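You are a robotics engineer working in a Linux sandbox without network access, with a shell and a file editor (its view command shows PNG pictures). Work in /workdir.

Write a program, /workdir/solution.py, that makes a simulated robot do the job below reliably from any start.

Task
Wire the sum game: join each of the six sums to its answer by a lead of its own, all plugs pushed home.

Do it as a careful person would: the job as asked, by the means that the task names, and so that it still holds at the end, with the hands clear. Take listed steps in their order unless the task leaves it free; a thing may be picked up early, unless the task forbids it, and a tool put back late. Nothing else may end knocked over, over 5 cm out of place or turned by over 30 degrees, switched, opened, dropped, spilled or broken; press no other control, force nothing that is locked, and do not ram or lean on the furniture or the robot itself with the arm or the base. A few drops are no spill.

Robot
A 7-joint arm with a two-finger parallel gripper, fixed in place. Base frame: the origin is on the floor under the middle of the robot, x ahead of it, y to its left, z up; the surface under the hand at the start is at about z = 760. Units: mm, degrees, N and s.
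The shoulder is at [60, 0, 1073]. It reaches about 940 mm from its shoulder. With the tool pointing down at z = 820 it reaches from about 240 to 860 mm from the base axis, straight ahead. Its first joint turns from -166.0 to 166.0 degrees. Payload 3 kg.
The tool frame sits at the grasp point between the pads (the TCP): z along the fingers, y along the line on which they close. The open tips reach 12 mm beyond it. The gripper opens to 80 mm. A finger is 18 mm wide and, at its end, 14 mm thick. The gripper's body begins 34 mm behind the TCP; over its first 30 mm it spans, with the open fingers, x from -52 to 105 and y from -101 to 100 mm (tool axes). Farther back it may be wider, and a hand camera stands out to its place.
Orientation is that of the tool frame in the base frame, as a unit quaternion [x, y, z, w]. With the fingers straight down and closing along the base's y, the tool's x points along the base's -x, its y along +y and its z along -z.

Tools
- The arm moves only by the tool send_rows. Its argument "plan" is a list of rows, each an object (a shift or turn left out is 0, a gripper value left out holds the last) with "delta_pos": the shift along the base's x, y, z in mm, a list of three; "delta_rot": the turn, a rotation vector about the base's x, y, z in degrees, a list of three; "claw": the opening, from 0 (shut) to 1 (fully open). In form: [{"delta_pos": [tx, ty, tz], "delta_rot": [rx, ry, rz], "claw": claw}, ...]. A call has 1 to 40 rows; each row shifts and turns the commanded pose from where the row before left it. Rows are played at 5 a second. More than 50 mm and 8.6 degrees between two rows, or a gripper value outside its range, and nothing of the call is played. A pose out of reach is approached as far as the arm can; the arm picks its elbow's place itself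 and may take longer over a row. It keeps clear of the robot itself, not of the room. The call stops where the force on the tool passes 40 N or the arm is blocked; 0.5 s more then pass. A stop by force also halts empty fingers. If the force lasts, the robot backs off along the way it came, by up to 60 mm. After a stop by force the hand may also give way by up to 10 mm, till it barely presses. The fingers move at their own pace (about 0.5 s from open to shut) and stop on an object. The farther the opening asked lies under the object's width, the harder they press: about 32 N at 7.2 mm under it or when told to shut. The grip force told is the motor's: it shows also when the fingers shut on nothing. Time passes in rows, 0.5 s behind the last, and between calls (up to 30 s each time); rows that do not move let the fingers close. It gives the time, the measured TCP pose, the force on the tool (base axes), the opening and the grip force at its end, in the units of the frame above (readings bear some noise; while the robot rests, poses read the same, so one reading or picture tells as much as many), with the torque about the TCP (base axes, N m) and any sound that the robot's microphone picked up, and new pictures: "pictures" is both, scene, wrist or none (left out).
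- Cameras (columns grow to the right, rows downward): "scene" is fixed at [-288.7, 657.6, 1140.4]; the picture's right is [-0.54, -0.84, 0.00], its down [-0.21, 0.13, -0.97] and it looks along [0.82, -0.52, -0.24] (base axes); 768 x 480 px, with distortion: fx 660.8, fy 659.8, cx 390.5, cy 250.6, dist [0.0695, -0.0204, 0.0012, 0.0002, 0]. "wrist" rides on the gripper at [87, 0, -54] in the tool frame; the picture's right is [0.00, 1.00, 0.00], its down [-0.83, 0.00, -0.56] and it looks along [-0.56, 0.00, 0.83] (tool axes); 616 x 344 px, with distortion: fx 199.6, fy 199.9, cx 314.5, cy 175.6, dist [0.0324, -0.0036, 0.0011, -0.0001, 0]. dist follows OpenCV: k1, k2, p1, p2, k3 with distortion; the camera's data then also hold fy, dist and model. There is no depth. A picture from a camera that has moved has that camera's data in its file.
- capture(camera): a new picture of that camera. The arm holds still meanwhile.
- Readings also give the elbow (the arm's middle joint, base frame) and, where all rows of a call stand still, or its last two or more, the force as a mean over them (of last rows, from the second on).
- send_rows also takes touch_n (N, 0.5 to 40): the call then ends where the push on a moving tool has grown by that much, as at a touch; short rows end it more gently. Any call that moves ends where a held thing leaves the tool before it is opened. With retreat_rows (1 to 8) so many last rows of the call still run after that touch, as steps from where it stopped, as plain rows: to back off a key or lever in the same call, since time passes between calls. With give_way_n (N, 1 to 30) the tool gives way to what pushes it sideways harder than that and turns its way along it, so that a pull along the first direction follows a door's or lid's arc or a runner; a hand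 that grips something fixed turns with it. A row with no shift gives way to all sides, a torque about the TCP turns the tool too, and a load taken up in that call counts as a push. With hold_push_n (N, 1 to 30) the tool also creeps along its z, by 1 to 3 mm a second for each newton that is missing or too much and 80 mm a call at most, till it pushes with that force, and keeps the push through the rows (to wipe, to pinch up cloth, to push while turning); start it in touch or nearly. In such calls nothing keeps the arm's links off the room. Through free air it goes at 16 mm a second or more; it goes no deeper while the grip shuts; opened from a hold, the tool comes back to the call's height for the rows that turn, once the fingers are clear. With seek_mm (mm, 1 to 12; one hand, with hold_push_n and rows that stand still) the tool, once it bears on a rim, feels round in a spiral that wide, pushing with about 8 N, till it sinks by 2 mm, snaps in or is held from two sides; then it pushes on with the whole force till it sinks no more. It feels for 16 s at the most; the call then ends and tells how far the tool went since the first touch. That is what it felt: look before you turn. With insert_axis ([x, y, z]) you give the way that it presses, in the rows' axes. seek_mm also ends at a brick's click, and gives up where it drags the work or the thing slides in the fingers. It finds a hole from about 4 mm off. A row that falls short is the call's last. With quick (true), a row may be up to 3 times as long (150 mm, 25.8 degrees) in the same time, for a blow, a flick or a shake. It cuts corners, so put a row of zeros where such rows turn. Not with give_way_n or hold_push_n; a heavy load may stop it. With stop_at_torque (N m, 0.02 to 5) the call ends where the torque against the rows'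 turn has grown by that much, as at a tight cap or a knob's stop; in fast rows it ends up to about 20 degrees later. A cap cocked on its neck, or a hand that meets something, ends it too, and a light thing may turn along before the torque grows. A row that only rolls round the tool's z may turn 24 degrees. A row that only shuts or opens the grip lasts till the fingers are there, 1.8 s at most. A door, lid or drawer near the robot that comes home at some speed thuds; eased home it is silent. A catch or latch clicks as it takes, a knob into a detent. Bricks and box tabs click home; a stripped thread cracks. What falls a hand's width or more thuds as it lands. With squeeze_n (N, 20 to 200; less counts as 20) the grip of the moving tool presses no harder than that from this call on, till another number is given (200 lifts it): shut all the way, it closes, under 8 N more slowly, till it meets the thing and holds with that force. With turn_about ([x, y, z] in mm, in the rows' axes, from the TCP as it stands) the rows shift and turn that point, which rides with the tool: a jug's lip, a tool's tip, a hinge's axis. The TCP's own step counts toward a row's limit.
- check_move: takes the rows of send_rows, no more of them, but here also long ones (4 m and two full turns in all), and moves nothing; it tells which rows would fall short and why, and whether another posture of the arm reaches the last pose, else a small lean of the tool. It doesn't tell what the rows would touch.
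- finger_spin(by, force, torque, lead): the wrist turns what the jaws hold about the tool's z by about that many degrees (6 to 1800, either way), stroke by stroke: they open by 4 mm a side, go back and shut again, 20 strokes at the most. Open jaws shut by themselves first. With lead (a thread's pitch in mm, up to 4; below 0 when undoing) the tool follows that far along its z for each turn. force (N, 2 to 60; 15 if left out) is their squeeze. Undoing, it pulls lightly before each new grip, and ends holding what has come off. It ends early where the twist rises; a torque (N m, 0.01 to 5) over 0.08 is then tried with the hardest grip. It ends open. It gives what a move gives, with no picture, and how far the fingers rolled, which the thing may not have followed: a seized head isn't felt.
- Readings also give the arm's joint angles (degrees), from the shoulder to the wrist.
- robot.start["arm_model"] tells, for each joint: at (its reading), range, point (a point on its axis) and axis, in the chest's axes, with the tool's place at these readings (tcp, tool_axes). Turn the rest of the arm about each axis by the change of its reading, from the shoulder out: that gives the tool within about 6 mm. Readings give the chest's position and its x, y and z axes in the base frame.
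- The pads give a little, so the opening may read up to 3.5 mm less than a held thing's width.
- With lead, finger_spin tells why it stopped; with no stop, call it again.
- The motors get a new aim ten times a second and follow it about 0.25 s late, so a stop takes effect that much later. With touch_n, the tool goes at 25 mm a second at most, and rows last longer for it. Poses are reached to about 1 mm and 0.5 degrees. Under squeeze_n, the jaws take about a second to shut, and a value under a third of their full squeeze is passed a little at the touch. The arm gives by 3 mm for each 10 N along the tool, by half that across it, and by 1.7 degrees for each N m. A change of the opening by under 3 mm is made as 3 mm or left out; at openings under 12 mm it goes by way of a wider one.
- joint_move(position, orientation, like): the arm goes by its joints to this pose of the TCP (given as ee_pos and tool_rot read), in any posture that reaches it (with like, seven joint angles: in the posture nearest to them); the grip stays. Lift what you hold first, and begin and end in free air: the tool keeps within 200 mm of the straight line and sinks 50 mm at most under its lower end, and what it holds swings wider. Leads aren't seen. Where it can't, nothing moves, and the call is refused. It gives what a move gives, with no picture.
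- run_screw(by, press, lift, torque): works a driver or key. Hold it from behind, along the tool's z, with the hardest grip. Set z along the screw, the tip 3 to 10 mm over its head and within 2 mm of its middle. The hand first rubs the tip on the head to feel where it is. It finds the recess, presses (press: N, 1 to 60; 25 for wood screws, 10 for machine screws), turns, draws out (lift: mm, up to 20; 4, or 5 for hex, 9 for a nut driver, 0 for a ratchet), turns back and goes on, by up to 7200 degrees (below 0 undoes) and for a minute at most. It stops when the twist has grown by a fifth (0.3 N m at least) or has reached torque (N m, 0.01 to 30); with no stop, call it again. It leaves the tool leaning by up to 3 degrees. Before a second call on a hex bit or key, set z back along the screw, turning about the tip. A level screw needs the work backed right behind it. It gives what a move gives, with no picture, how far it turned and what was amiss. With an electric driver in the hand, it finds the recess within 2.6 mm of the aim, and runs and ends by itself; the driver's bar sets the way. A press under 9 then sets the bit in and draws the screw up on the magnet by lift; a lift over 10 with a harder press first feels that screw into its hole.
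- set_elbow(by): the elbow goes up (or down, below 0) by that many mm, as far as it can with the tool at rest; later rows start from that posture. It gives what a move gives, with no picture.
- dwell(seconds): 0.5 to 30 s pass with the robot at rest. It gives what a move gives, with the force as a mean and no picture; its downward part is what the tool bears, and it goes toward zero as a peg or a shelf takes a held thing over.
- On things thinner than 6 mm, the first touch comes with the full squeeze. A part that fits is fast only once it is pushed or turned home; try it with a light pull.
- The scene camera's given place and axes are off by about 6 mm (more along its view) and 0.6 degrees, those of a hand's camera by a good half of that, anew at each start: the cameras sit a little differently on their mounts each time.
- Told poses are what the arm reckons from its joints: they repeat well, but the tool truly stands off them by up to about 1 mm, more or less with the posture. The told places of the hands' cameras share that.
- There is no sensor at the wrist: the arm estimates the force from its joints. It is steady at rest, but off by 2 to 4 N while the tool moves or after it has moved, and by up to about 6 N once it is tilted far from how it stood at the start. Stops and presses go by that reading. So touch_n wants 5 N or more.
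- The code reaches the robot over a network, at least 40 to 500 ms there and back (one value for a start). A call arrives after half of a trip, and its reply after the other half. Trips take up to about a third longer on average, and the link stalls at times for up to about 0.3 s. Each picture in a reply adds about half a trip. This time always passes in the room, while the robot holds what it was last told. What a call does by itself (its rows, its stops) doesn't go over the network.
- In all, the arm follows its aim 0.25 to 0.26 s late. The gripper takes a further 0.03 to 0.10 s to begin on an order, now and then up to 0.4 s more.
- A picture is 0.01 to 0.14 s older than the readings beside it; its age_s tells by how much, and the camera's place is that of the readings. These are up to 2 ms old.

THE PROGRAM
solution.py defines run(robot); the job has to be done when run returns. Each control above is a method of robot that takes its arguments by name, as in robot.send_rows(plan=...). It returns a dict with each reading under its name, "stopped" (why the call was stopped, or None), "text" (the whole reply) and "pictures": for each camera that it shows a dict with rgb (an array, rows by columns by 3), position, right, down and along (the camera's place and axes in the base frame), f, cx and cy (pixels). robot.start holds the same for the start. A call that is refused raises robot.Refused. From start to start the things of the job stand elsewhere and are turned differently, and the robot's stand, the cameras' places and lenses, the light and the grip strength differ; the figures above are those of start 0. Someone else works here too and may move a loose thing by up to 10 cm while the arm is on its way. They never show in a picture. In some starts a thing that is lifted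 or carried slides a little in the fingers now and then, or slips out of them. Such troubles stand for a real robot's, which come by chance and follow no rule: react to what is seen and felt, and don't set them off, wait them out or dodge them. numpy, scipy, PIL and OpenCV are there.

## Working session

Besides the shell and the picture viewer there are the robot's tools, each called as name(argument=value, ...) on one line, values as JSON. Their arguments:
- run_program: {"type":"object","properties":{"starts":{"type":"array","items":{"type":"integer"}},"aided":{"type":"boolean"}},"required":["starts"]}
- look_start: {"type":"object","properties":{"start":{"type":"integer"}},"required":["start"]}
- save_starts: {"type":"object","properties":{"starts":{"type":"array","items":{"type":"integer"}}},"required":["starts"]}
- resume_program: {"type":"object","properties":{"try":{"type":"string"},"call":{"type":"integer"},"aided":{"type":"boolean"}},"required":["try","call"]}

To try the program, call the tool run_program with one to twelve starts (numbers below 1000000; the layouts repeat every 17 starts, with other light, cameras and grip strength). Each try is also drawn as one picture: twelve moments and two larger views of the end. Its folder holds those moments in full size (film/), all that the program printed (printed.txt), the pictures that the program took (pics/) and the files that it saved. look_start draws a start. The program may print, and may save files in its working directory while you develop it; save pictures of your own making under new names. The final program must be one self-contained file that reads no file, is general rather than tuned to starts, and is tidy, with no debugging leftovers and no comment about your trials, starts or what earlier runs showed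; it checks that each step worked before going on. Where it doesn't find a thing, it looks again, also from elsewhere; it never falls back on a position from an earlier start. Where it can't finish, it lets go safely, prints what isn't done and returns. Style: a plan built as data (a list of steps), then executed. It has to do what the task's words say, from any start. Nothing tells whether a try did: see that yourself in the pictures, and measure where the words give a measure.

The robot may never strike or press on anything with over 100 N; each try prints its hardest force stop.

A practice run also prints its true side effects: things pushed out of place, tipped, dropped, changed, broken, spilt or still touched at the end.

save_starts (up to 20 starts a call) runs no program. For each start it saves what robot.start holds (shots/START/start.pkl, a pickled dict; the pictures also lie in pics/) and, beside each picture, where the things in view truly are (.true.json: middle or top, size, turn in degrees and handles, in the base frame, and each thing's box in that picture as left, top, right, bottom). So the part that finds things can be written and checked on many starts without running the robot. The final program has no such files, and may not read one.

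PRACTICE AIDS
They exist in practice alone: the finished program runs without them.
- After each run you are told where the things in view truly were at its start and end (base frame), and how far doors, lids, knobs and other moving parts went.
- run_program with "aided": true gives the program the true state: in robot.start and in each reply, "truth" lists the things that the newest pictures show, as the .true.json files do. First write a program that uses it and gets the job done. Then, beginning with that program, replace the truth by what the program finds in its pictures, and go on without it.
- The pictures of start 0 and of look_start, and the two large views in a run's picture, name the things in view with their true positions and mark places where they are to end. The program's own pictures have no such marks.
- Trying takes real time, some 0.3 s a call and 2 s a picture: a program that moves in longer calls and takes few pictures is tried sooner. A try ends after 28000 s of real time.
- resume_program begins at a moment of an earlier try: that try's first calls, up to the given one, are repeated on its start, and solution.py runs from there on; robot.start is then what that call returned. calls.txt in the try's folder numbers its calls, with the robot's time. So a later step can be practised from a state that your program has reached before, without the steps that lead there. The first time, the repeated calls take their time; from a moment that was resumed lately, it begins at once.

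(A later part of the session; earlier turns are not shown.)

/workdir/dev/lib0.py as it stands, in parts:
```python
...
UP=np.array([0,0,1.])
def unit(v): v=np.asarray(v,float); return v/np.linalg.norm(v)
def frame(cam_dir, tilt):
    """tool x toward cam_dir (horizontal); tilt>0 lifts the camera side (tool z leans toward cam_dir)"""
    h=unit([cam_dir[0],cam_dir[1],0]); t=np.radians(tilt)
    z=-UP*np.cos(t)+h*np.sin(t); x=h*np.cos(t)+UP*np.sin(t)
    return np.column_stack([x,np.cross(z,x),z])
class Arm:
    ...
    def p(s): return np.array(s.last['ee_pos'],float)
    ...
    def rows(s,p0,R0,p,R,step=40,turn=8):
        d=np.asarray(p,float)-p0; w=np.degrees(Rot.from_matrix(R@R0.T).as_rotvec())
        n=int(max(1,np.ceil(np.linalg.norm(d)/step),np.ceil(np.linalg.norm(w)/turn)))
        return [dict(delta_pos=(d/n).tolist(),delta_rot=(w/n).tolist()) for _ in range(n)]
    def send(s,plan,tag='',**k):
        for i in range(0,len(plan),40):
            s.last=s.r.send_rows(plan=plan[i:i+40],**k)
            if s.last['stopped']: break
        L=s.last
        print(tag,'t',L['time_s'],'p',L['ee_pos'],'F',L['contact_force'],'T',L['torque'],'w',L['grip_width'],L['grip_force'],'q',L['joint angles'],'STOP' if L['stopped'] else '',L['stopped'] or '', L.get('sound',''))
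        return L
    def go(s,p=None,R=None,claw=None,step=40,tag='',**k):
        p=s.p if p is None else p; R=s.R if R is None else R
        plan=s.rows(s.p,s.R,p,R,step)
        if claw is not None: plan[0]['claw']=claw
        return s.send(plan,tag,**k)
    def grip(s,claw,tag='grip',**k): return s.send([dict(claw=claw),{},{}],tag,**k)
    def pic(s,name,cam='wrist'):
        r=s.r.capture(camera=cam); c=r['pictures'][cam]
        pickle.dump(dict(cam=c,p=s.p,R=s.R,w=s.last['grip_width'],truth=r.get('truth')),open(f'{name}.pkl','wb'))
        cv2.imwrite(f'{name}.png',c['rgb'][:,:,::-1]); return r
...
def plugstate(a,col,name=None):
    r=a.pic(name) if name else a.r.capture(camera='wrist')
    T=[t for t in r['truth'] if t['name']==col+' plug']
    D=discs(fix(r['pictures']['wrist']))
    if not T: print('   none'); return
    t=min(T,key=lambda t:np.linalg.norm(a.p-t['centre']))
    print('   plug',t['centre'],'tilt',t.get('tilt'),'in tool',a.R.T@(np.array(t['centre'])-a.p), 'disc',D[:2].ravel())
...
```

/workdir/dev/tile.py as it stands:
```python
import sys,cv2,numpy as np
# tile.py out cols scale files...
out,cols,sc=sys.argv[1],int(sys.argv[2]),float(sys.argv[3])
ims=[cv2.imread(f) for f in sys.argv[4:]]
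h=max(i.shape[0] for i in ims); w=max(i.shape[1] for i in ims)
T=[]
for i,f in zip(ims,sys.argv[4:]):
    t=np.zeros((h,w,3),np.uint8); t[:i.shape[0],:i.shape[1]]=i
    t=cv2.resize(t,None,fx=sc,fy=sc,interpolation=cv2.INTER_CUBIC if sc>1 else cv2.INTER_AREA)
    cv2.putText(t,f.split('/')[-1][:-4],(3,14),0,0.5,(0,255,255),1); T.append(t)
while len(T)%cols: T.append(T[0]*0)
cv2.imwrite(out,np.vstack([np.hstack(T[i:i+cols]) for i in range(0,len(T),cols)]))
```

View /workdir/v/a.png

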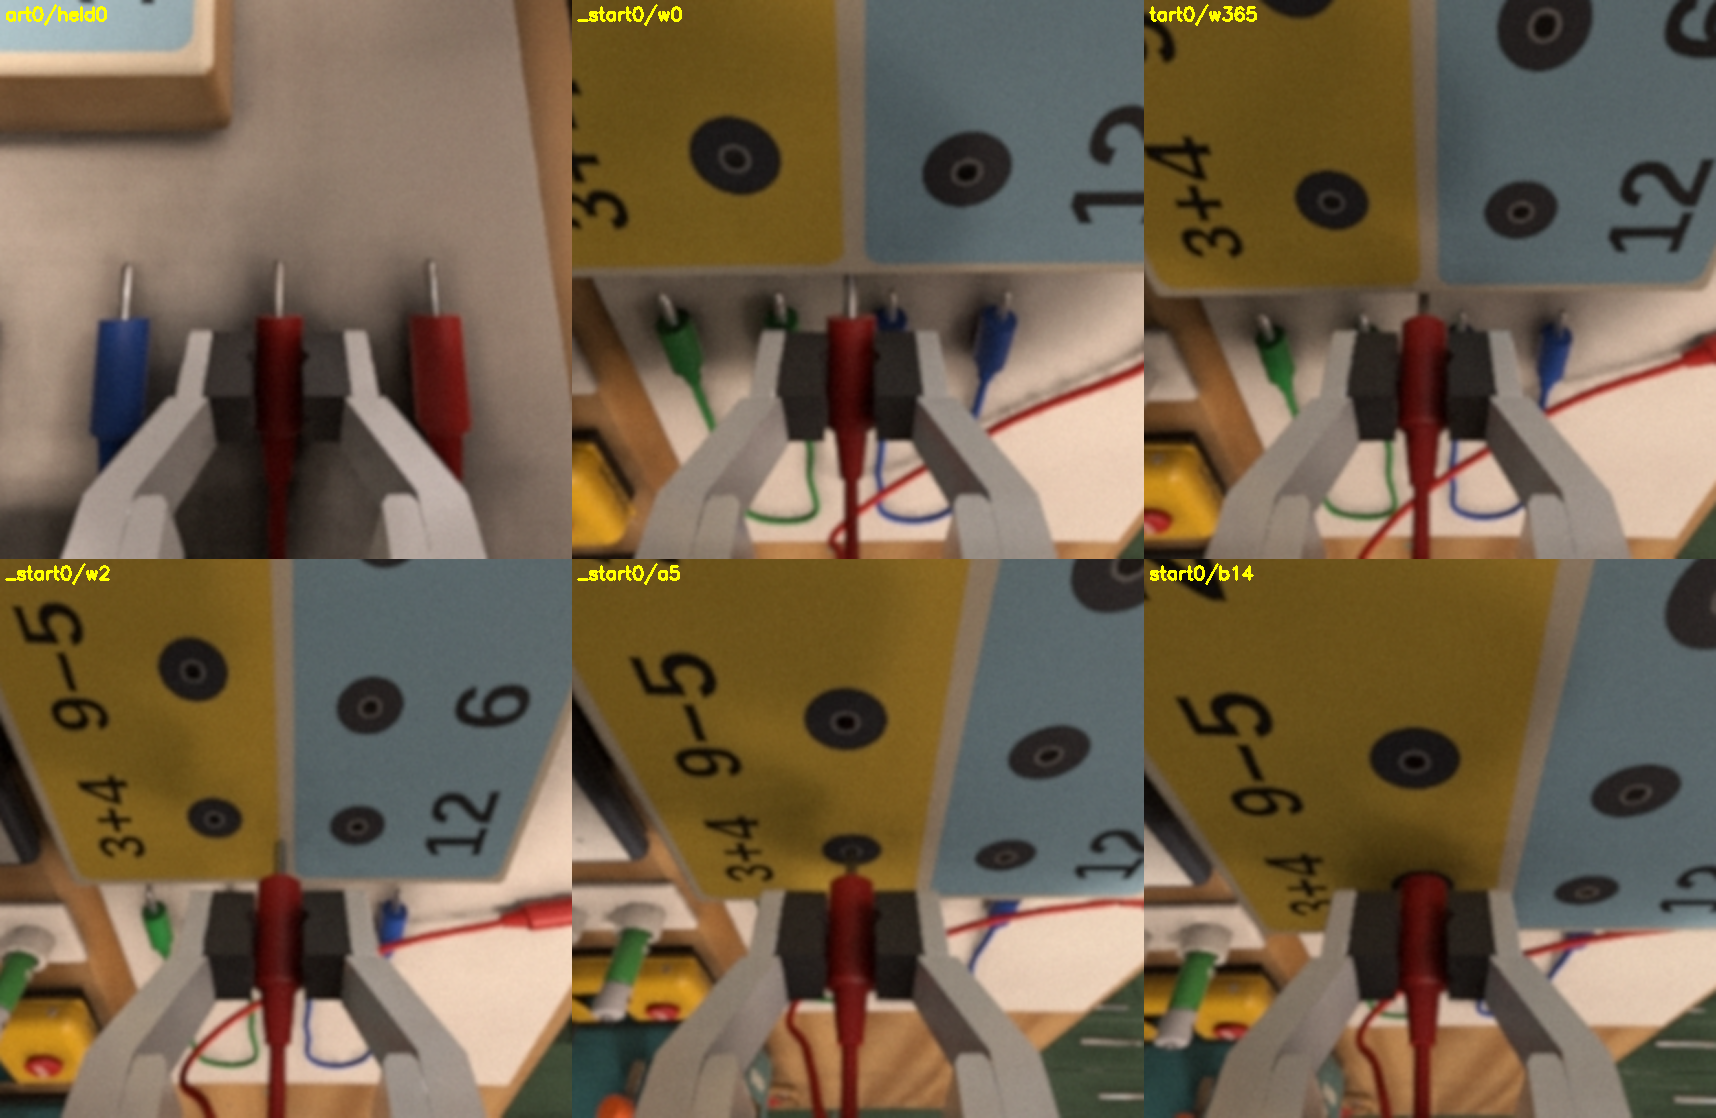

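```bash
cd /workdir; grep -E "TOUCH|PUSH|tip" runs/006_start0/printed.txt | cut -c1-150; grep -E "fine" runs/007_start0/printed.txt | cut -c1-70; python - <<'E'
import pickle,json,glob
for s in range(17):
    d=pickle.load(open(f'shots/{s}/start.pkl','rb'))
    T=[]
    for f in glob.glob(f'shots/{s}/pics/*.true.json'):
        j=json.load(open(f)); T+= j if isinstance(j,list) else j.get('things',[])
    P=[t['centre'] for t in T if 'plug' in t['name']]
    print(s,d['ee_pos'],[round(x) for x in d['joint angles']],sorted({p[2] for p in P}),[t['centre'] for t in T if t['name']=='red plug'][:1], sorted({t['name'] for t in T if 'plug' not in t['name'] and 'lead' not in t['name']}))
print(d['arm_model'])
E
```

```text
TOUCH -4,0 t 39.3 p [578.8, 324.4, 839.8] F [-0.9, -0.5, 0.0] T [-0.12, -0.17, -0.14] w 10.9 31.7 q [0.6, 32.8, 29.8, 117.8, -11.6, 28.6, -54.5] STOP 
   tip [-3.91  0.05  0.23]
TOUCH -3,0 t 44.5 p [579.2, 324.8, 839.9] F [-1.5, 0.4, 0.8] T [-0.29, -0.11, -0.01] w 10.9 32.3 q [0.8, 32.8, 29.7, 117.7, -11.6, 28.4, -54.1] STOP s
   tip [-3.37  0.45  0.33]
TOUCH -2,0 t 49.6 p [580.3, 324.2, 839.9] F [-1.3, -0.5, -0.5] T [-0.09, -0.22, -0.06] w 10.9 31.7 q [0.9, 32.9, 29.5, 117.3, -11.8, 29.2, -54.3] STOP
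   tip [-2.52 -0.35  0.28]
TOUCH -1,0 t 55.3 p [582.6, 325.0, 836.1] F [0.0, 0.8, 4.3] T [-0.11, -0.43, -0.02] w 10.9 31.7 q [1.2, 33.6, 29.1, 116.9, -12.2, 28.5, -54.1]   
   tip [-0.01  0.55 -3.49]
TOUCH 0,0 t 61.7 p [582.6, 324.9, 836.4] F [-0.3, -2.0, 0.5] T [0.15, 0.04, 0.02] w 10.9 32.7 q [1.2, 33.6, 29.2, 116.8, -12.0, 28.7, -54.1] STOP stop
   tip [-0.09  0.45 -3.19]
TOUCH 1,0 t 67.5 p [583.7, 324.7, 839.2] F [-0.3, -0.9, 0.6] T [-0.1, 0.01, 0.02] w 10.9 31.9 q [1.1, 33.4, 29.3, 116.6, -11.9, 29.2, -54.2] STOP stop
   tip [ 1.02  0.15 -0.42]
TOUCH 2,0 t 72.5 p [584.8, 324.0, 839.8] F [-0.9, -1.0, 0.0] T [-0.11, -0.06, 0.1] w 10.9 32.2 q [0.9, 33.4, 29.4, 116.6, -11.8, 29.3, -54.3] STOP sto
   tip [ 2.12 -0.55  0.18]
TOUCH 3,0 t 77.7 p [585.3, 324.4, 839.8] F [-2.6, -1.2, 0.7] T [-0.12, -0.26, -0.03] w 10.9 32.0 q [1.0, 33.5, 29.3, 116.4, -11.9, 29.4, -54.3] STOP s
   tip [ 2.62 -0.15  0.18]
PUSH 0 t 81.2 p [582.2, 323.7, 839.0] F [0.1, 1.1, 0.0] T [-0.17, 0.02, 0.13] w 10.9 32.3 q [1.2, 33.2, 29.2, 117.0, -11.9, 29.1, -53.9]   
   tip [-0.42 -0.9  -0.63]
PUSH -2 t 82.4 p [582.0, 324.6, 838.6] F [0.4, -0.2, 2.3] T [-0.12, -0.15, 0.04] w 10.9 32.0 q [0.4, 33.4, 29.9, 117.2, -11.5, 28.6, -55.0]   
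   tip [-0.83  0.45 -0.91]
PUSH -4 t 84.0 p [582.7, 325.3, 836.0] F [-0.9, -0.6, 4.9] T [0.05, -0.26, 0.04] w 10.9 31.7 q [1.7, 33.6, 28.8, 116.6, -12.3, 29.1, -53.5]   
   tip [-0.02  0.5  -3.68]
PUSH -6 t 85.4 p [582.5, 324.9, 835.1] F [-1.0, 1.0, 8.3] T [0.04, -0.27, -0.04] w 10.9 32.3 q [1.1, 33.7, 29.2, 117.1, -12.2, 28.1, -54.4]   
   tip [-0.02  0.55 -4.47]
PUSH -8 t 87.1 p [582.6, 324.5, 832.0] F [2.6, 3.2, 5.8] T [0.05, -0.17, -0.02] w 10.9 32.1 q [0.9, 34.2, 29.3, 116.9, -12.0, 28.1, -54.7]   
   tip [-0.18  0.3  -7.53]
PUSH -10 t 88.5 p [582.2, 324.5, 831.2] F [3.8, 1.7, 9.4] T [0.06, -0.11, 0.03] w 10.9 31.9 q [1.5, 34.2, 28.7, 116.8, -12.4, 28.1, -53.7]   
   tip [-0.42 -0.   -8.41]
PUSH -12 t 90.2 p [582.3, 324.4, 829.9] F [1.6, 0.7, 16.4] T [0.05, -0.05, 0.04] w 10.9 31.6 q [1.5, 34.3, 28.7, 116.8, -12.6, 27.8, -54.1]   
   tip [-0.28 -0.1  -9.71]
PUSH -14 t 92.0 p [582.4, 324.3, 825.9] F [0.8, -0.3, 15.4] T [0.1, -0.12, 0.05] w 10.9 31.5 q [1.7, 34.9, 28.5, 116.6, -12.6, 27.6, -53.7]   
   tip [ -0.33  -0.1  -13.68]
PUSH -16 t 93.5 p [582.5, 324.4, 825.8] F [-0.6, -0.2, 19.6] T [0.02, -0.13, 0.01] w 10.9 31.7 q [1.7, 34.9, 28.5, 116.6, -12.8, 27.5, -54.1]   
   tip [ -0.07  -0.   -13.78]
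PUSH -18 t 95.3 p [582.4, 324.8, 823.6] F [0.6, -1.0, 25.5] T [-0.06, 0.04, 0.08] w 11.2 32.2 q [1.8, 35.3, 28.4, 116.4, -12.7, 27.5, -53.8]   
   tip [ -0.38   0.45 -15.97]
fine0.3 t 121.2 p [500.5, 214.7, 899.8] F [0.1, -0.3, -1.2] T [-0.14, 
fine0.3 t 122.2 p [500.8, 215.3, 899.8] F [-0.7, -1.1, -1.5] T [-0.07,
fine0.3 t 123.2 p [500.8, 215.2, 899.9] F [-0.7, -1.2, -1.5] T [-0.07,
fine0.3 t 124.2 p [501.5, 216.4, 899.9] F [-0.4, -1.1, -0.3] T [-0.04,
fine-0.3 t 125.2 p [501.0, 215.4, 899.7] F [-0.3, -1.3, -0.3] T [0.02,
fine-0.3 t 126.2 p [501.0, 215.5, 899.6] F [-0.3, -1.4, -0.4] T [0.02,
fine-0.3 t 127.3 p [500.5, 214.5, 899.8] F [-0.7, 0.4, 0.1] T [-0.12, 
fine-0.3 t 128.3 p [500.5, 214.5, 899.8] F [-0.7, 0.4, 0.1] T [-0.11, 
fine1 t 129.3 p [500.9, 215.6, 899.7] F [-1.1, 0.8, -0.4] T [-0.17, -0
fine1 t 130.4 p [502.3, 216.7, 900.1] F [-0.6, -0.4, -0.9] T [-0.05, -
fine-1 t 131.4 p [501.8, 215.8, 900.0] F [-0.5, 0.4, -1.1] T [-0.09, -
fine-1 t 132.4 p [500.8, 214.4, 899.7] F [0.7, 0.6, -0.4] T [-0.05, 0.
fine0 t 133.4 p [500.8, 214.5, 899.7] F [0.7, 0.5, -0.4] T [-0.05, 0.0
fine0 t 134.4 p [500.8, 214.5, 899.7] F [0.7, 0.5, -0.4] T [-0.05, 0.0
0 [401.9, 175.3, 1121.7] [24, -31, 3, 142, 1, 70, 26] [775.0] [[435.0, 430.0, 775.0]] []
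1 [388.6, -25.7, 1080.6] [2, -41, -6, 154, -4, 66, -1] [775.0] [[533.0, 310.0, 775.0]] []
2 [459.3, 304.6, 1043.9] [37, -6, 0, 130, 0, 56, 37] [775.0] [[108.0, 501.0, 775.0]] []
3 [399.5, 94.3, 1115.7] [14, -37, 2, 147, 1, 70, 15] [775.0] [[87.0, 534.0, 775.0]] []
4 [362.4, 322.4, 1083.9] [47, -19, 0, 137, 0, 62, 47] [775.0] [[489.0, 366.0, 775.0]] []
5 [416.4, 345.3, 1118.5] [43, -11, 1, 124, 0, 67, 44] [775.0] [[489.0, 466.0, 775.0]] []
6 [460.1, 226.1, 1043.1] [29, -13, 1, 138, 0, 55, 29] [775.0] [[158.0, 534.0, 775.0]] []
7 [432.8, 320.6, 1111.7] [40, -11, 1, 125, 0, 66, 40] [775.0] [[52.0, 569.0, 775.0]] []
8 [396.9, 104.4, 1114.1] [16, -37, 1, 147, 1, 70, 16] [775.0] [[158.0, 604.0, 775.0]] []
9 [338.3, 446.1, 1057.6] [58, -3, 0, 124, 0, 59, 58] [775.0] [[489.0, 366.0, 775.0]] []
10 [387.0, 400.0, 1072.9] [50, -5, 0, 124, 0, 61, 51] [775.0] [[489.0, 466.0, 775.0]] []
11 [358.1, 327.6, 1052.4] [48, -17, 0, 140, 0, 57, 48] [775.0] [[158.0, 534.0, 775.0]] []
12 [381.9, 299.2, 1077.2] [42, -19, 1, 138, 0, 61, 43] [775.0] [[52.0, 569.0, 775.0]] []
13 [351.0, 408.6, 1076.9] [54, -8, 1, 127, 0, 61, 54] [775.0] [[158.0, 604.0, 775.0]] []
14 [309.0, 466.8, 1099.4] [60, -4, 2, 119, 0, 65, 62] [775.0] [[52.0, 569.0, 775.0]] []
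15 [411.0, 346.2, 1057.0] [45, -8, 0, 130, 0, 58, 45] [775.0] [[158.0, 604.0, 775.0]] []
16 [153.8, 485.8, 1092.5] [79, -10, 0, 126, 0, 63, 79] [775.0] [[158.0, 604.0, 775.0]] []
{'at': [78.84, -9.85, 0.2, 126.55, 0.1, 63.4, 79.13], 'range': [[-164.0, 164.0], [-99.0, 99.0], [-164.0, 164.0], [6.0, 174.0], [-164.0, 164.0], [-33.0, 179.0], [-209.0, 119.0]], 'point': [[60.0, 0.0, 0.0], [60.0, 0.0, 0.0], [49.5, -53.0, 311.3], [65.0, 26.8, 325.5], [137.4, 400.0, 226.6], [137.4, 400.0, 226.6], [154.0, 486.2, 119.5]], 'axis': [[0.0, 0.0, 1.0], [-0.9811, 0.1936, 0.0], [-0.0331, -0.1678, 0.9853], [-0.9817, 0.1902, -0.0006], [0.1702, 0.877, -0.4493], [-0.9816, 0.191, 0.0009], [-0.0012, -0.0015, -1.0]], 'slides': [False, False, False, False, False, False, False], 'tcp': [153.9, 486.0, 19.5], 'tool_axes': [[-1.0, 0.0025, 0.0012], [0.0025, 1.0, -0.0015], [-0.0012, -0.0015, -1.0]]}
```

```bash
cd /workdir; cat > dev/e7.py <<'E'
def path(a,pts,tag='',**k):
    plan=[]; p,R=a.p,a.R
    for q,Q,step in pts:
        plan+=a.rows(p,R,q,Q,step); p,R=np.array(q,float),Q
    return a.send(plan,tag,**k)
def others(a,name):
    r=a.pic(name,'scene'); print('   ',[(t['centre'],t.get('tilt')) for t in r['truth'] if t['name']=='red plug'],[t for t in r['truth'] if t['name']=='red lead'])
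def run(robot):
    a=Arm(robot); h=[0,-1]
    th=20; R=frame(h,th)
    g=np.array([473,419.5+16,790.])
    a.go(g+UP*100,R,claw=0.3); a.go(g+UP*5,R,step=20); a.go(g-UP*9,R,step=1.5,touch_n=7,tag='down'); a.grip(0,squeeze_n=20); plugstate(a,'red','held')
    a.go(a.p+UP*40,R,step=15); plugstate(a,'red','lift')
    yw=215.4+153-3.5; L=28; piv=np.array([-1.1,0,9.1]); t0=-10; a0=th-t0
    yw=368.4
    def pose(f,back=0):
        al=np.radians(a0+(90-a0)*f); R=frame(h,t0*(1-f)); zt=786+(800-786)*f
        P=np.array([510,yw+2+L*np.cos(al)+back,zt+L*np.sin(al)-back*2.2])
        return P-R@piv,R
    p,R=pose(0,3.5); a.go(p+[0,10,30],R,step=15); a.go(p,R,step=6); plugstate(a,'red','w0')
    for i,fs in enumerate(([0,.06,.12,.18,.25],[.31,.37,.43,.5],[.56,.62,.68,.75],[.81,.87,.93,1])):
        path(a,[pose(f)+(2,) for f in fs],f'stroke{i}'); plugstate(a,'red',f'w{i+1}')
    R=frame(h,0)
    a.go(a.p+[0,8,0],R,step=3,squeeze_n=200); plugstate(a,'red','w5')
    a.go(a.p+[0,10,60],R,step=15); others(a,'h0')
    S=np.array([450,465,769.])
    a.go(S+[0,-25,250],R,step=20); others(a,'h1')
    a.go(S+[0,-25,310],R,step=10); others(a,'h2')
    a.go(S+[0,-25,360],R,step=10); others(a,'h3')
    d=unit([1,-1,0]); top=np.array([450,440,769.])
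    pts=[(top+UP*z+d*s,R,15) for s,z in ((0,335),(40,310),(90,260),(130,200),(150,140))]
    path(a,pts,'lay'); others(a,'h4')
    a.go([584,338,860],R,step=15); others(a,'h5'); plugstate(a,'red','h6')
    a.go([540,420,950],frame(h,25),step=15); a.pic('h7')
E
cat dev/lib0.py dev/e7.py > solution.py
```

```text
(no output)
```

run_program(starts=[0], aided=true)

```text
start 0: the program ran to its end; ended at 44 s after 35 calls; force stops 0; side effects: qz red lead b is still touched; picture: runs/008_start0/film.png
truly, at the start (base frame, mm): red lead middle [454.0, 529.0, 772.0]; red plug middle [435.0, 430.0, 775.0], turned 105.0 degrees; red plug middle [473.0, 430.0, 775.0], turned 171.0 degrees; blue lead middle [529.0, 530.0, 772.0]; blue plug middle [511.0, 430.0, 775.0], turned 158.0 degrees; blue plug middle [549.0, 431.0, 775.0], turned 82.0 degrees; green lead middle [606.0, 530.0, 772.0]; green plug middle [587.0, 431.0, 775.0], turned 16.0 degrees; green plug middle [625.0, 431.0, 775.0], turned 168.0 degrees; orange lead middle [457.0, -100.0, 772.0]; orange plug middle [438.0, -1.0, 775.0], turned 146.0 degrees; orange plug middle [475.0, -1.0, 775.0], turned 13.0 degrees; purple lead middle [533.0, -100.0, 772.0]; purple plug middle [514.0, -1.0, 775.0], turned 147.0 degrees; purple plug middle [551.0, 0.0, 775.0], turned 13.0 degrees; black lead middle [609.0, -99.0, 772.0]
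truly, at the end (base frame, mm): red lead middle [564.0, 466.0, 840.0]; red plug middle [460.0, 480.0, 775.0], turned 74.0 degrees; red plug middle [540.0, 415.0, 942.0], turned 92.0 degrees; blue lead middle [529.0, 530.0, 772.0]; blue plug middle [511.0, 430.0, 775.0], turned 59.0 degrees; blue plug middle [549.0, 431.0, 775.0], turned 82.0 degrees; green lead middle [606.0, 530.0, 772.0]; green plug middle [587.0, 431.0, 775.0], turned 19.0 degrees; green plug middle [625.0, 431.0, 775.0], turned 159.0 degrees; orange lead middle [457.0, -100.0, 772.0]; orange plug middle [438.0, -1.0, 775.0], turned 146.0 degrees; orange plug middle [475.0, -1.0, 775.0], turned 13.0 degrees; purple lead middle [533.0, -100.0, 772.0]; purple plug middle [514.0, -1.0, 775.0], turned 147.0 degrees; purple plug middle [551.0, 0.0, 775.0], turned 13.0 degrees; black lead middle [609.0, -99.0, 772.0]
[509.8, 387.5, 897.1] F [-1.1, 0.1, -1.2] T [-0.16, -0.19, 0.01] w 10.6 31.8 q [21.2, 22.5, 20.1, 117.2, -11.2, 42.4, -41.7]   
    [([428.0, 424.0, 776.0], 82), ([511.0, 386.0, 887.0], 70)] [{'name': 'red lead', 'centre': [509.0, 486.0, 837.0], 'corners': [[442.0, 442.0, 779.0], [511.0, 407.0, 895.0], [547.0, 531.0, 843.0], [531.0, 538.0, 821.0]], 'top_z': 899.0}]
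 t 30.3 p [450.3, 439.8, 1018.8] F [-0.8, 0.2, -2.1] T [-0.15, -0.12, 0.09] w 10.6 32.0 q [24.2, 10.8, 25.3, 113.8, -5.6, 56.7, -37.7]   
    [([417.0, 425.0, 783.0], 58), ([451.0, 439.0, 1009.0], 70)] [{'name': 'red lead', 'centre': [454.0, 501.0, 910.0], 'corners': [[422.0, 443.0, 795.0], [422.0, 443.0, 795.0], [479.0, 537.0, 911.0], [478.0, 537.0, 907.0]], 'top_z': 1020.0}]
 t 32.5 p [450.0, 440.0, 1079.1] F [-0.8, -0.5, -2.4] T [-0.07, -0.03, 0.06] w 10.6 32.0 q [23.7, 7.0, 25.8, 109.4, -3.4, 63.9, -39.1]   
    [([430.0, 484.0, 792.0], 18), ([451.0, 439.0, 1069.0], 70)] [{'name': 'red lead', 'centre': [456.0, 505.0, 958.0], 'corners': [[432.0, 491.0, 814.0], [451.0, 460.0, 1077.0], [480.0, 523.0, 965.0], [477.0, 523.0, 945.0]], 'top_z': 1081.0}]
 t 34.4 p [449.9, 440.1, 1129.1] F [-0.3, 0.1, -2.1] T [-0.1, -0.02, 0.01] w 10.6 31.6 q [23.7, 5.5, 25.9, 103.6, -2.6, 71.4, -39.6]   
    [([430.0, 484.0, 823.0], 7), ([451.0, 439.0, 1119.0], 70)] [{'name': 'red lead', 'centre': [450.0, 492.0, 997.0], 'corners': [[432.0, 486.0, 846.0], [451.0, 460.0, 1127.0], [466.0, 501.0, 1009.0], [456.0, 499.0, 1045.0]], 'top_z': 1130.0}]
lay t 39.4 p [556.8, 333.5, 908.9] F [-2.0, -0.5, -0.6] T [-0.13, -0.3, 0.08] w 10.6 32.8 q [16.6, 21.5, 17.9, 116.3, -9.4, 43.5, -50.2]   
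    [([458.0, 479.0, 775.0], 88), ([557.0, 332.0, 899.0], 70)] [{'name': 'red lead', 'centre': [569.0, 427.0, 827.0], 'corners': [[480.0, 474.0, 776.0], [557.0, 353.0, 906.0], [620.0, 429.0, 821.0], [484.0, 473.0, 777.0]], 'top_z': 911.0}]
 t 41.0 p [583.7, 338.1, 860.0] F [-2.6, -0.4, 0.3] T [-0.1, -0.27, 0.05] w 10.6 31.8 q [17.7, 30.2, 15.8, 110.7, -12.2, 40.7, -49.1]   
    [([460.0, 477.0, 775.0], 88), ([584.0, 336.0, 850.0], 70)] [{'name': 'red lead', 'centre': [584.0, 436.0, 806.0], 'corners': [[481.0, 470.0, 776.0], [585.0, 357.0, 858.0], [642.0, 453.0, 798.0], [481.0, 470.0, 776.0]], 'top_z': 863.0}]
   plug [584.0, 336.0, 850.0] tilt 70 in tool [ 2.1 -0.3 10. ] disc [536.09 332.03 580.3  330.05]
 t 43.9 p [539.5, 420.4, 950.4] F [-1.4, 1.4, -0.5] T [-0.19, -0.15, 0.2] w 10.6 32.7 q [36.4, 34.2, 12.6, 86.5, -23.9, 80.6, -33.7]
```

```bash
cd /workdir; head -32 runs/008_start0/printed.txt | cut -c1-170; python dev/tile.py v/a.png 3 0.8 runs/008_start0/{held,w0,w1,w2,w4,h7}.png; python dev/tile.py v/b.png 3 0.75 runs/008_start0/h[0-5].png
```

```text
 t 3.0 p [472.9, 435.5, 889.8] F [-0.8, 1.2, -1.0] T [-0.19, -0.08, 0.12] w 23.4 0.2 q [38.6, 30.8, 12.9, 101.5, -20.9, 66.1, -27.9]   
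 t 4.6 p [473.3, 436.1, 794.7] F [-2.1, 2.9, -0.4] T [-0.34, -0.2, 0.16] w 23.4 0.0 q [39.5, 40.4, 11.2, 101.1, -24.1, 57.0, -24.3]   
down t 7.3 p [472.8, 435.3, 784.1] F [0.0, 1.4, 0.5] T [-0.18, 0.12, 0.14] w 23.4 0.1 q [39.6, 41.5, 11.0, 101.0, -24.5, 56.0, -24.0] STOP stopped in row 10: the force on
grip t 9.0 p [472.7, 435.0, 784.1] F [-0.1, 0.6, -0.2] T [-0.08, 0.12, 0.19] w 10.9 16.5 q [39.7, 41.7, 11.0, 100.6, -24.4, 56.5, -24.1]   
   plug [473.0, 430.0, 775.0] tilt 90 in tool [ 1.59 -0.35 10.26] disc []
 t 10.4 p [472.6, 434.8, 824.4] F [-0.7, 0.1, -2.3] T [-0.13, -0.04, 0.19] w 10.9 16.0 q [39.3, 37.0, 11.7, 102.0, -23.6, 59.4, -24.9]   
   plug [474.0, 430.0, 815.0] tilt 90 in tool [ 1.27 -1.33 10.49] disc [538.7  341.33 582.23 338.16]
 t 12.1 p [509.9, 406.2, 831.1] F [-2.3, -1.0, -0.9] T [0.02, -0.26, 0.04] w 10.9 18.6 q [17.4, 31.2, 23.1, 119.5, -8.6, 25.7, -45.8]   
 t 13.9 p [509.7, 394.8, 800.5] F [-1.9, 0.6, -0.8] T [-0.13, -0.28, -0.01] w 10.9 18.7 q [17.8, 34.3, 21.3, 120.5, -10.1, 21.3, -45.7]   
   plug [511.0, 395.0, 790.0] tilt 60 in tool [ 1.65 -1.26 10.38] disc [538.7  341.55]
stroke0 t 17.4 p [509.7, 389.5, 818.7] F [-2.2, 4.8, -2.6] T [-0.04, -0.18, -0.04] w 10.9 19.1 q [18.3, 31.3, 20.9, 120.7, -10.6, 25.5, -44.7]   
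   plug [511.0, 389.0, 809.0] tilt 63 in tool [ 1.8  -1.28  9.55] disc [537.89 339.15 581.36 336.21]
stroke1 t 20.1 p [511.3, 380.5, 826.6] F [-0.1, 1.2, -1.2] T [-0.29, 0.0, 0.08] w 10.9 19.5 q [19.1, 29.8, 19.8, 120.5, -11.6, 28.9, -43.6]   
   plug [512.0, 380.0, 816.0] tilt 65 in tool [ 1.43 -0.73 10.51] disc [535.81 331.67 579.49 329.61]
stroke2 t 22.3 p [509.7, 376.5, 831.8] F [-0.9, 0.4, -2.8] T [-0.12, 0.0, -0.02] w 10.9 19.2 q [20.8, 28.7, 18.4, 120.0, -13.3, 31.9, -41.7]   
   plug [511.0, 375.0, 822.0] tilt 68 in tool [ 1.87 -1.31  9.73] disc [535.85 331.87 579.61 329.87]
stroke3 t 24.6 p [510.0, 369.7, 837.5] F [0.8, 0.0, -1.2] T [-0.14, 0.03, -0.03] w 10.9 18.7 q [21.3, 27.7, 17.7, 120.0, -14.2, 34.2, -41.0]   
   plug [511.0, 368.0, 827.0] tilt 70 in tool [ 1.74 -1.01 10.49] disc [535.63 331.65 579.37 329.69]
 t 26.0 p [510.0, 377.0, 836.9] F [-1.0, -0.7, -1.5] T [0.04, -0.12, 0.06] w 10.6 32.2 q [22.4, 28.2, 17.4, 119.0, -14.9, 34.5, -39.9]   
   plug [511.0, 375.0, 827.0] tilt 70 in tool [ 1.97 -0.94  9.91] disc [536.14 331.66 579.81 329.74]
 t 27.9 p [509.8, 387.5, 897.1] F [-1.1, 0.1, -1.2] T [-0.16, -0.19, 0.01] w 10.6 31.8 q [21.2, 22.5, 20.1, 117.2, -11.2, 42.4, -41.7]   
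    [([428.0, 424.0, 776.0], 82), ([511.0, 386.0, 887.0], 70)] [{'name': 'red lead', 'centre': [509.0, 486.0, 837.0], 'corners': [[442.0, 442.0, 779.0], [511.0, 407.0, 89
 t 30.3 p [450.3, 439.8, 1018.8] F [-0.8, 0.2, -2.1] T [-0.15, -0.12, 0.09] w 10.6 32.0 q [24.2, 10.8, 25.3, 113.8, -5.6, 56.7, -37.7]   
    [([417.0, 425.0, 783.0], 58), ([451.0, 439.0, 1009.0], 70)] [{'name': 'red lead', 'centre': [454.0, 501.0, 910.0], 'corners': [[422.0, 443.0, 795.0], [422.0, 443.0, 7
 t 32.5 p [450.0, 440.0, 1079.1] F [-0.8, -0.5, -2.4] T [-0.07, -0.03, 0.06] w 10.6 32.0 q [23.7, 7.0, 25.8, 109.4, -3.4, 63.9, -39.1]   
    [([430.0, 484.0, 792.0], 18), ([451.0, 439.0, 1069.0], 70)] [{'name': 'red lead', 'centre': [456.0, 505.0, 958.0], 'corners': [[432.0, 491.0, 814.0], [451.0, 460.0, 1
 t 34.4 p [449.9, 440.1, 1129.1] F [-0.3, 0.1, -2.1] T [-0.1, -0.02, 0.01] w 10.6 31.6 q [23.7, 5.5, 25.9, 103.6, -2.6, 71.4, -39.6]   
    [([430.0, 484.0, 823.0], 7), ([451.0, 439.0, 1119.0], 70)] [{'name': 'red lead', 'centre': [450.0, 492.0, 997.0], 'corners': [[432.0, 486.0, 846.0], [451.0, 460.0, 11
lay t 39.4 p [556.8, 333.5, 908.9] F [-2.0, -0.5, -0.6] T [-0.13, -0.3, 0.08] w 10.6 32.8 q [16.6, 21.5, 17.9, 116.3, -9.4, 43.5, -50.2]   
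    [([458.0, 479.0, 775.0], 88), ([557.0, 332.0, 899.0], 70)] [{'name': 'red lead', 'centre': [569.0, 427.0, 827.0], 'corners': [[480.0, 474.0, 776.0], [557.0, 353.0, 90
 t 41.0 p [583.7, 338.1, 860.0] F [-2.6, -0.4, 0.3] T [-0.1, -0.27, 0.05] w 10.6 31.8 q [17.7, 30.2, 15.8, 110.7, -12.2, 40.7, -49.1]   
    [([460.0, 477.0, 775.0], 88), ([584.0, 336.0, 850.0], 70)] [{'name': 'red lead', 'centre': [584.0, 436.0, 806.0], 'corners': [[481.0, 470.0, 776.0], [585.0, 357.0, 85
```

View /workdir/v/a.png

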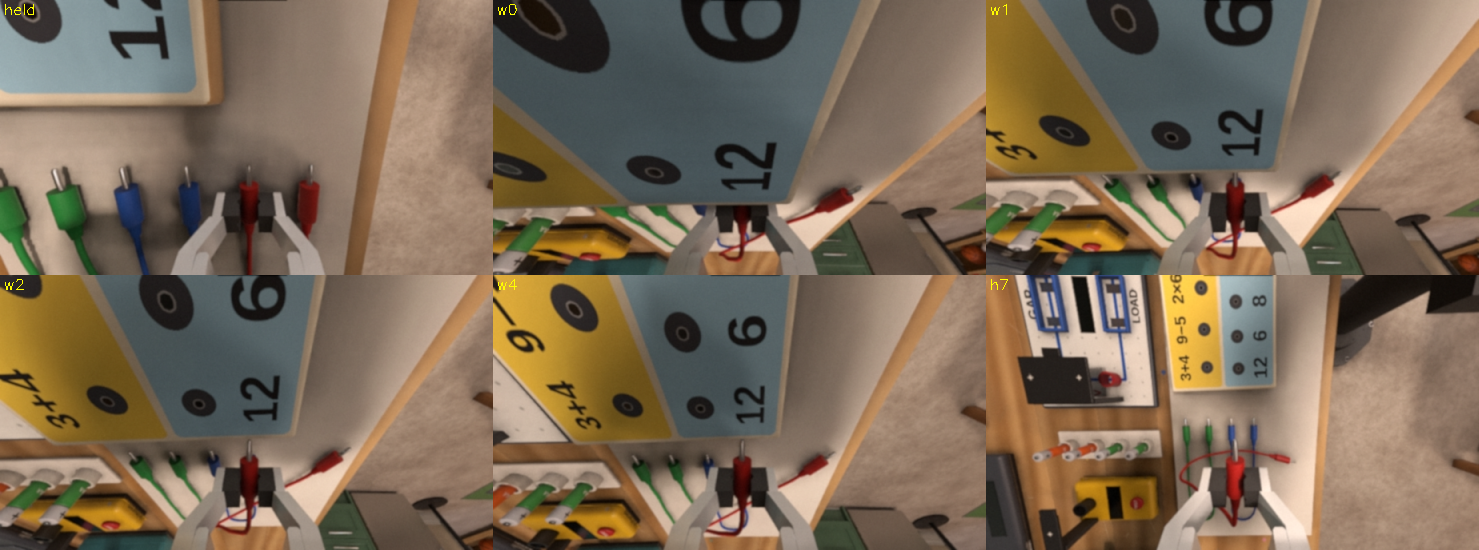

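View /workdir/v/b.png

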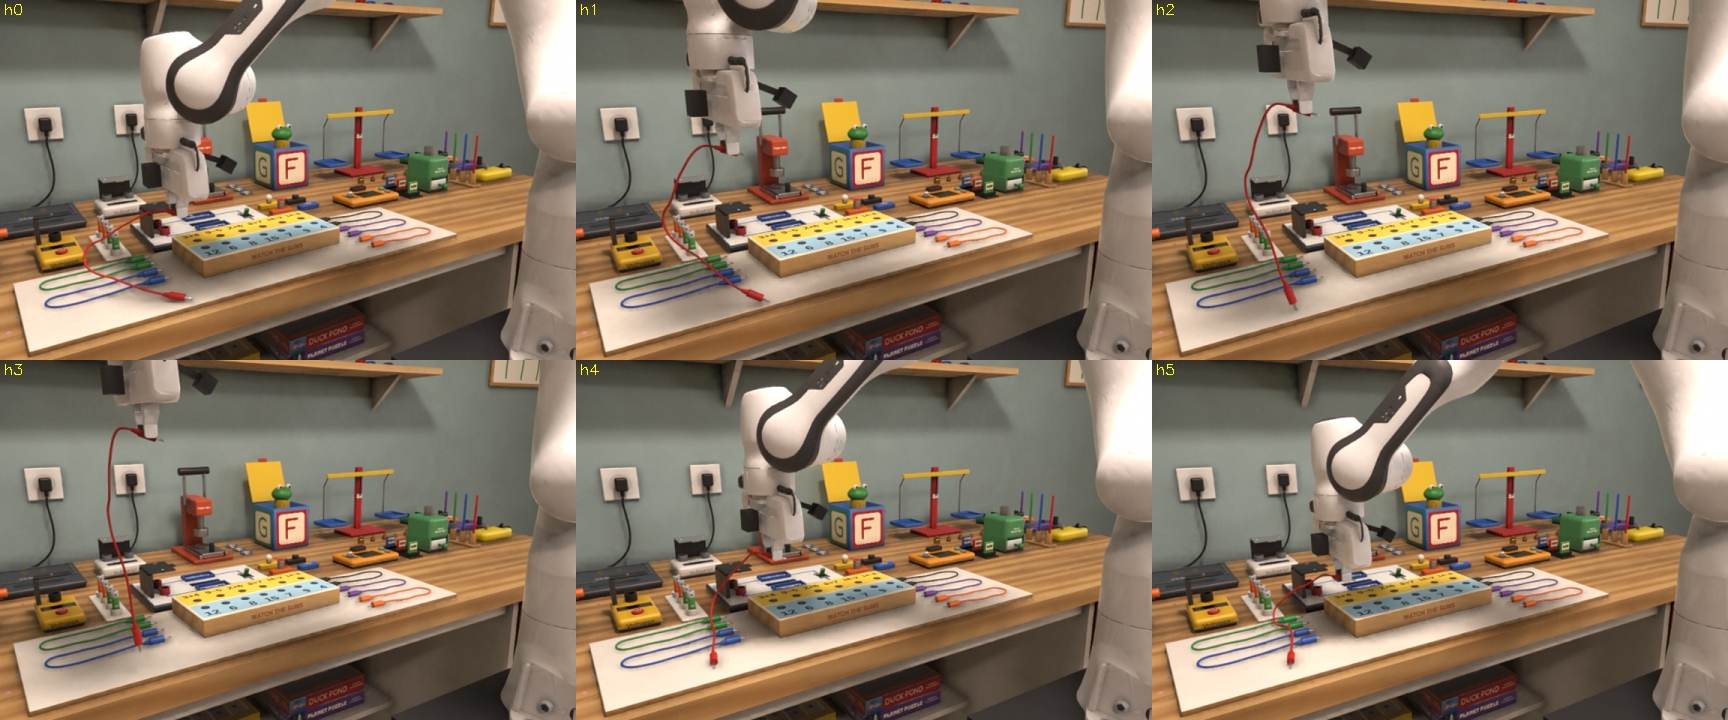

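```bash
cd /workdir; cat > dev/e8.py <<'E'
def path(a,pts,tag='',**k):
    plan=[]; p,R=a.p,a.R
    for q,Q,step in pts:
        plan+=a.rows(p,R,q,Q,step); p,R=np.array(q,float),Q
    return a.send(plan,tag,**k)
def run(robot):
    a=Arm(robot); h=[0,-1]
    th=35; R=frame(h,th); L=27; piv=np.array([-4.1,0,8.75])
    P=np.array([473,419.5+13,775.3]); g=P-R@piv
    a.go(g+UP*100,R,claw=0.3); a.go(g+UP*8,R,step=20); a.go(g-UP*3,R,step=1.5,touch_n=7,tag='down'); a.grip(0); plugstate(a,'red','held')
    a.go(a.p+UP*60,R,step=15)
    h=np.array([1.,0,0]); R=frame(h,0)
    def rel(al): al=np.radians(al); return -h*L*np.cos(al)+UP*L*np.sin(al)-R@piv
    C=np.array([400,400,762.])
    a.go(C+rel(th)+[-7,0,50],frame([1,-1],15),step=25); a.go(C+rel(th)+[-7,0,8],R,step=10); plugstate(a,'red','w0')
    a.go(C+rel(th)+[-7,0,-4],R,step=1.5,touch_n=5,tag='table'); plugstate(a,'red','w1'); print(a.p-rel(th))
    a.go(a.p+[14,0,0.7],R,step=1.5,touch_n=6,tag='edge'); plugstate(a,'red','w2'); C=a.p-rel(th); print(C)
    for i,als in enumerate(([35,40,45],[50,55,60],[65,70,75],[80,85,90])):
        path(a,[(C+rel(x)+h*2.0,R,2) for x in als],f'stroke{i}'); plugstate(a,'red',f'w{i+3}'); print(a.p-rel(als[-1]))
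    a.go(a.p+[-4,0,2],R,step=2); plugstate(a,'red','w7')
    a.go(a.p+[0,0,100],R,step=20); plugstate(a,'red','w8')
    tip=np.array([-4.5,0,35.7]); S=np.array([539.7,341.4,804.7])
    a.go(S-R@tip+[0,0,30],R,step=20); plugstate(a,'red','i0')
    a.go(S-R@tip+[0,4,5],R,step=6); a.go(S-R@tip+[0,4,-6],R,step=1,touch_n=6,tag='ref'); z0=a.p[2]; plugstate(a,'red','i1')
    for k,dx in enumerate((0,1.5,-1.5,3,-3,4.5,-4.5)):
        T=S-R@tip+[dx,0,0]; T[2]=z0
        a.go(T+UP*2.5,R,step=2); a.go(T+UP*2.5,R); a.go(T-UP*6,R,step=1,touch_n=7,tag=f'probe {dx}'); plugstate(a,'red',f'j{k}')
        if a.p[2]<z0-2: break
    else: return
    a.go(a.p-UP*7,R,step=1,tag='push'); plugstate(a,'red','k0')
    a.grip(0.3); plugstate(a,'red','k1')
    P=np.array([a.p[0]-4.5,a.p[1],z0-35.7+25+12+10.]); a.go(a.p+UP*15,step=4); a.go(P,R,step=3); plugstate(a,'red','k2'); a.grip(0.07); plugstate(a,'red','k3')
    a.go(P-UP*25,R,step=1,touch_n=30,tag='PRESS'); plugstate(a,'red','k4')
    a.grip(0.3); a.go(a.p+UP*80,step=10); plugstate(a,'red','k5'); a.pic('s','scene')
E
cat dev/lib0.py dev/e8.py > solution.py
```

```text
(no output)
```

run_program(starts=[0], aided=true)

```text
start 0: the program ran to its end; ended at 78 s after 65 calls; force stops 0; side effects: none; picture: runs/009_start0/film.png
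truly, at the start (base frame, mm): red lead middle [454.0, 529.0, 772.0]; red plug middle [435.0, 430.0, 775.0], turned 105.0 degrees; red plug middle [473.0, 430.0, 775.0], turned 171.0 degrees; blue lead middle [529.0, 530.0, 772.0]; blue plug middle [511.0, 430.0, 775.0], turned 158.0 degrees; blue plug middle [549.0, 431.0, 775.0], turned 82.0 degrees; green lead middle [606.0, 530.0, 772.0]; green plug middle [587.0, 431.0, 775.0], turned 16.0 degrees; green plug middle [625.0, 431.0, 775.0], turned 168.0 degrees; orange lead middle [457.0, -100.0, 772.0]; orange plug middle [438.0, -1.0, 775.0], turned 146.0 degrees; orange plug middle [475.0, -1.0, 775.0], turned 13.0 degrees; purple lead middle [533.0, -100.0, 772.0]; purple plug middle [514.0, -1.0, 775.0], turned 147.0 degrees; purple plug middle [551.0, 0.0, 775.0], turned 13.0 degrees; black lead middle [609.0, -99.0, 772.0]
truly, at the end (base frame, mm): red lead middle [381.0, 293.0, 761.0]; red plug middle [386.0, 391.0, 766.0], turned -176.0 degrees; red plug middle [445.0, 357.0, 775.0], turned 114.0 degrees; blue lead middle [535.0, 530.0, 772.0]; blue plug middle [517.0, 431.0, 775.0], turned 167.0 degrees; blue plug middle [555.0, 431.0, 775.0], turned 160.0 degrees; green lead middle [611.0, 530.0, 772.0]; green plug middle [594.0, 431.0, 775.0], turned 152.0 degrees; green plug middle [631.0, 431.0, 775.0], turned 166.0 degrees; orange lead middle [458.0, -99.0, 772.0]; orange plug middle [440.0, 0.0, 775.0], turned 47.0 degrees; orange plug middle [478.0, 0.0, 775.0], turned 26.0 degrees; purple lead middle [534.0, -99.0, 772.0]; purple plug middle [516.0, 0.0, 775.0], turned 50.0 degrees; purple plug middle [554.0, 0.0, 775.0], turned 22.0 degrees; black lead middle [610.0, -99.0, 772.0]
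.0, 342.0, 828.0] tilt 22 in tool [-5.07 -0.09 11.07] disc [588.15 338.04 543.79 299.65]
 t 55.2 p [542.2, 341.4, 841.8] F [-1.0, 0.3, -0.9] T [-0.08, -0.22, 0.07] w 10.9 32.2 q [-0.5, 33.3, 36.2, 116.7, -30.2, 39.8, -125.2]   
 t 56.0 p [540.4, 341.2, 842.0] F [-0.8, -1.1, -1.5] T [-0.01, -0.16, 0.09] w 10.9 31.6 q [-0.3, 32.8, 35.9, 117.5, -30.7, 38.7, -124.2]   
probe -3 t 58.1 p [541.0, 341.7, 837.1] F [-0.4, -1.2, 0.7] T [-0.03, 0.01, 0.09] w 10.9 31.9 q [-0.1, 33.5, 35.6, 117.3, -31.0, 38.3, -124.1] STOP stopped in row 7: the force on the tool changed by as much as was asked; the commanded pose now lies on the row's line, as far along as the tool got 
   plug [536.0, 341.0, 826.0] tilt 23 in tool [-5.02  0.77 11.09] disc [544.35 341.65 588.24 337.87]
push t 60.3 p [541.0, 342.1, 836.6] F [-2.4, -1.8, 12.6] T [-0.12, 0.05, 0.12] w 10.9 31.4 q [0.2, 33.7, 35.4, 116.9, -31.1, 38.8, -124.0]   
   plug [536.0, 342.0, 825.0] tilt 23 in tool [-5.02  0.08 11.59] disc [588.31 337.88 543.96 299.62]
grip t 62.9 p [540.9, 342.2, 836.9] F [-0.8, -0.2, -0.5] T [-0.05, -0.04, 0.14] w 24.1 0.0 q [0.2, 33.7, 35.5, 116.9, -30.9, 39.1, -124.1]   
   plug [445.0, 357.0, 775.0] tilt 90 in tool [-95.78 -15.05  62.03] disc [544.36 341.76 588.29 338.12]
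 t 64.6 p [541.0, 341.1, 845.4] F [0.0, -0.8, -1.0] T [0.03, 0.02, 0.02] w 24.1 0.1 q [-0.5, 32.6, 36.3, 117.2, -30.1, 39.8, -124.6]   
 t 65.8 p [536.5, 342.7, 850.0] F [0.4, -1.7, -2.0] T [0.03, 0.05, -0.02] w 24.1 0.0 q [-0.7, 31.7, 36.8, 117.9, -29.6, 39.9, -124.5]   
   plug [445.0, 357.0, 775.0] tilt 90 in tool [-91.35 -14.6   75.13] disc [544.32 341.72 588.18 337.91]
grip t 67.4 p [536.7, 342.8, 850.0] F [0.5, -1.6, -2.0] T [0.03, 0.06, 0.0] w 5.9 0.0 q [-0.7, 31.7, 36.9, 117.8, -29.6, 39.9, -124.5]   
   plug [445.0, 357.0, 775.0] tilt 90 in tool [-91.55 -14.5   75.13] disc [544.28 341.7  588.2  337.85]
PRESS t 73.2 p [536.9, 342.3, 825.2] F [-0.3, -1.6, -0.3] T [0.13, -0.02, 0.0] w 5.9 0.0 q [0.7, 34.6, 34.7, 117.6, -32.2, 37.1, -123.0]   
   plug [445.0, 357.0, 775.0] tilt 90 in tool [-92.   -14.5   50.07] disc [588.42 337.87 543.92 299.41]
grip t 74.8 p [536.9, 342.4, 825.0] F [0.0, -0.7, -0.2] T [0.06, 0.03, -0.02] w 24.1 0.1 q [0.8, 34.6, 34.7, 117.6, -32.2, 37.1, -123.0]   
 t 77.0 p [536.0, 342.3, 905.1] F [-1.8, -0.6, -2.2] T [0.01, -0.2, 0.03] w 24.1 0.0 q [-4.7, 25.3, 41.7, 118.5, -23.9, 44.4, -128.2]   
   plug [445.0, 357.0, 775.0] tilt 90 in tool [-91.26 -14.18 129.98] disc [544.02 341.49 587.92 337.79]
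```

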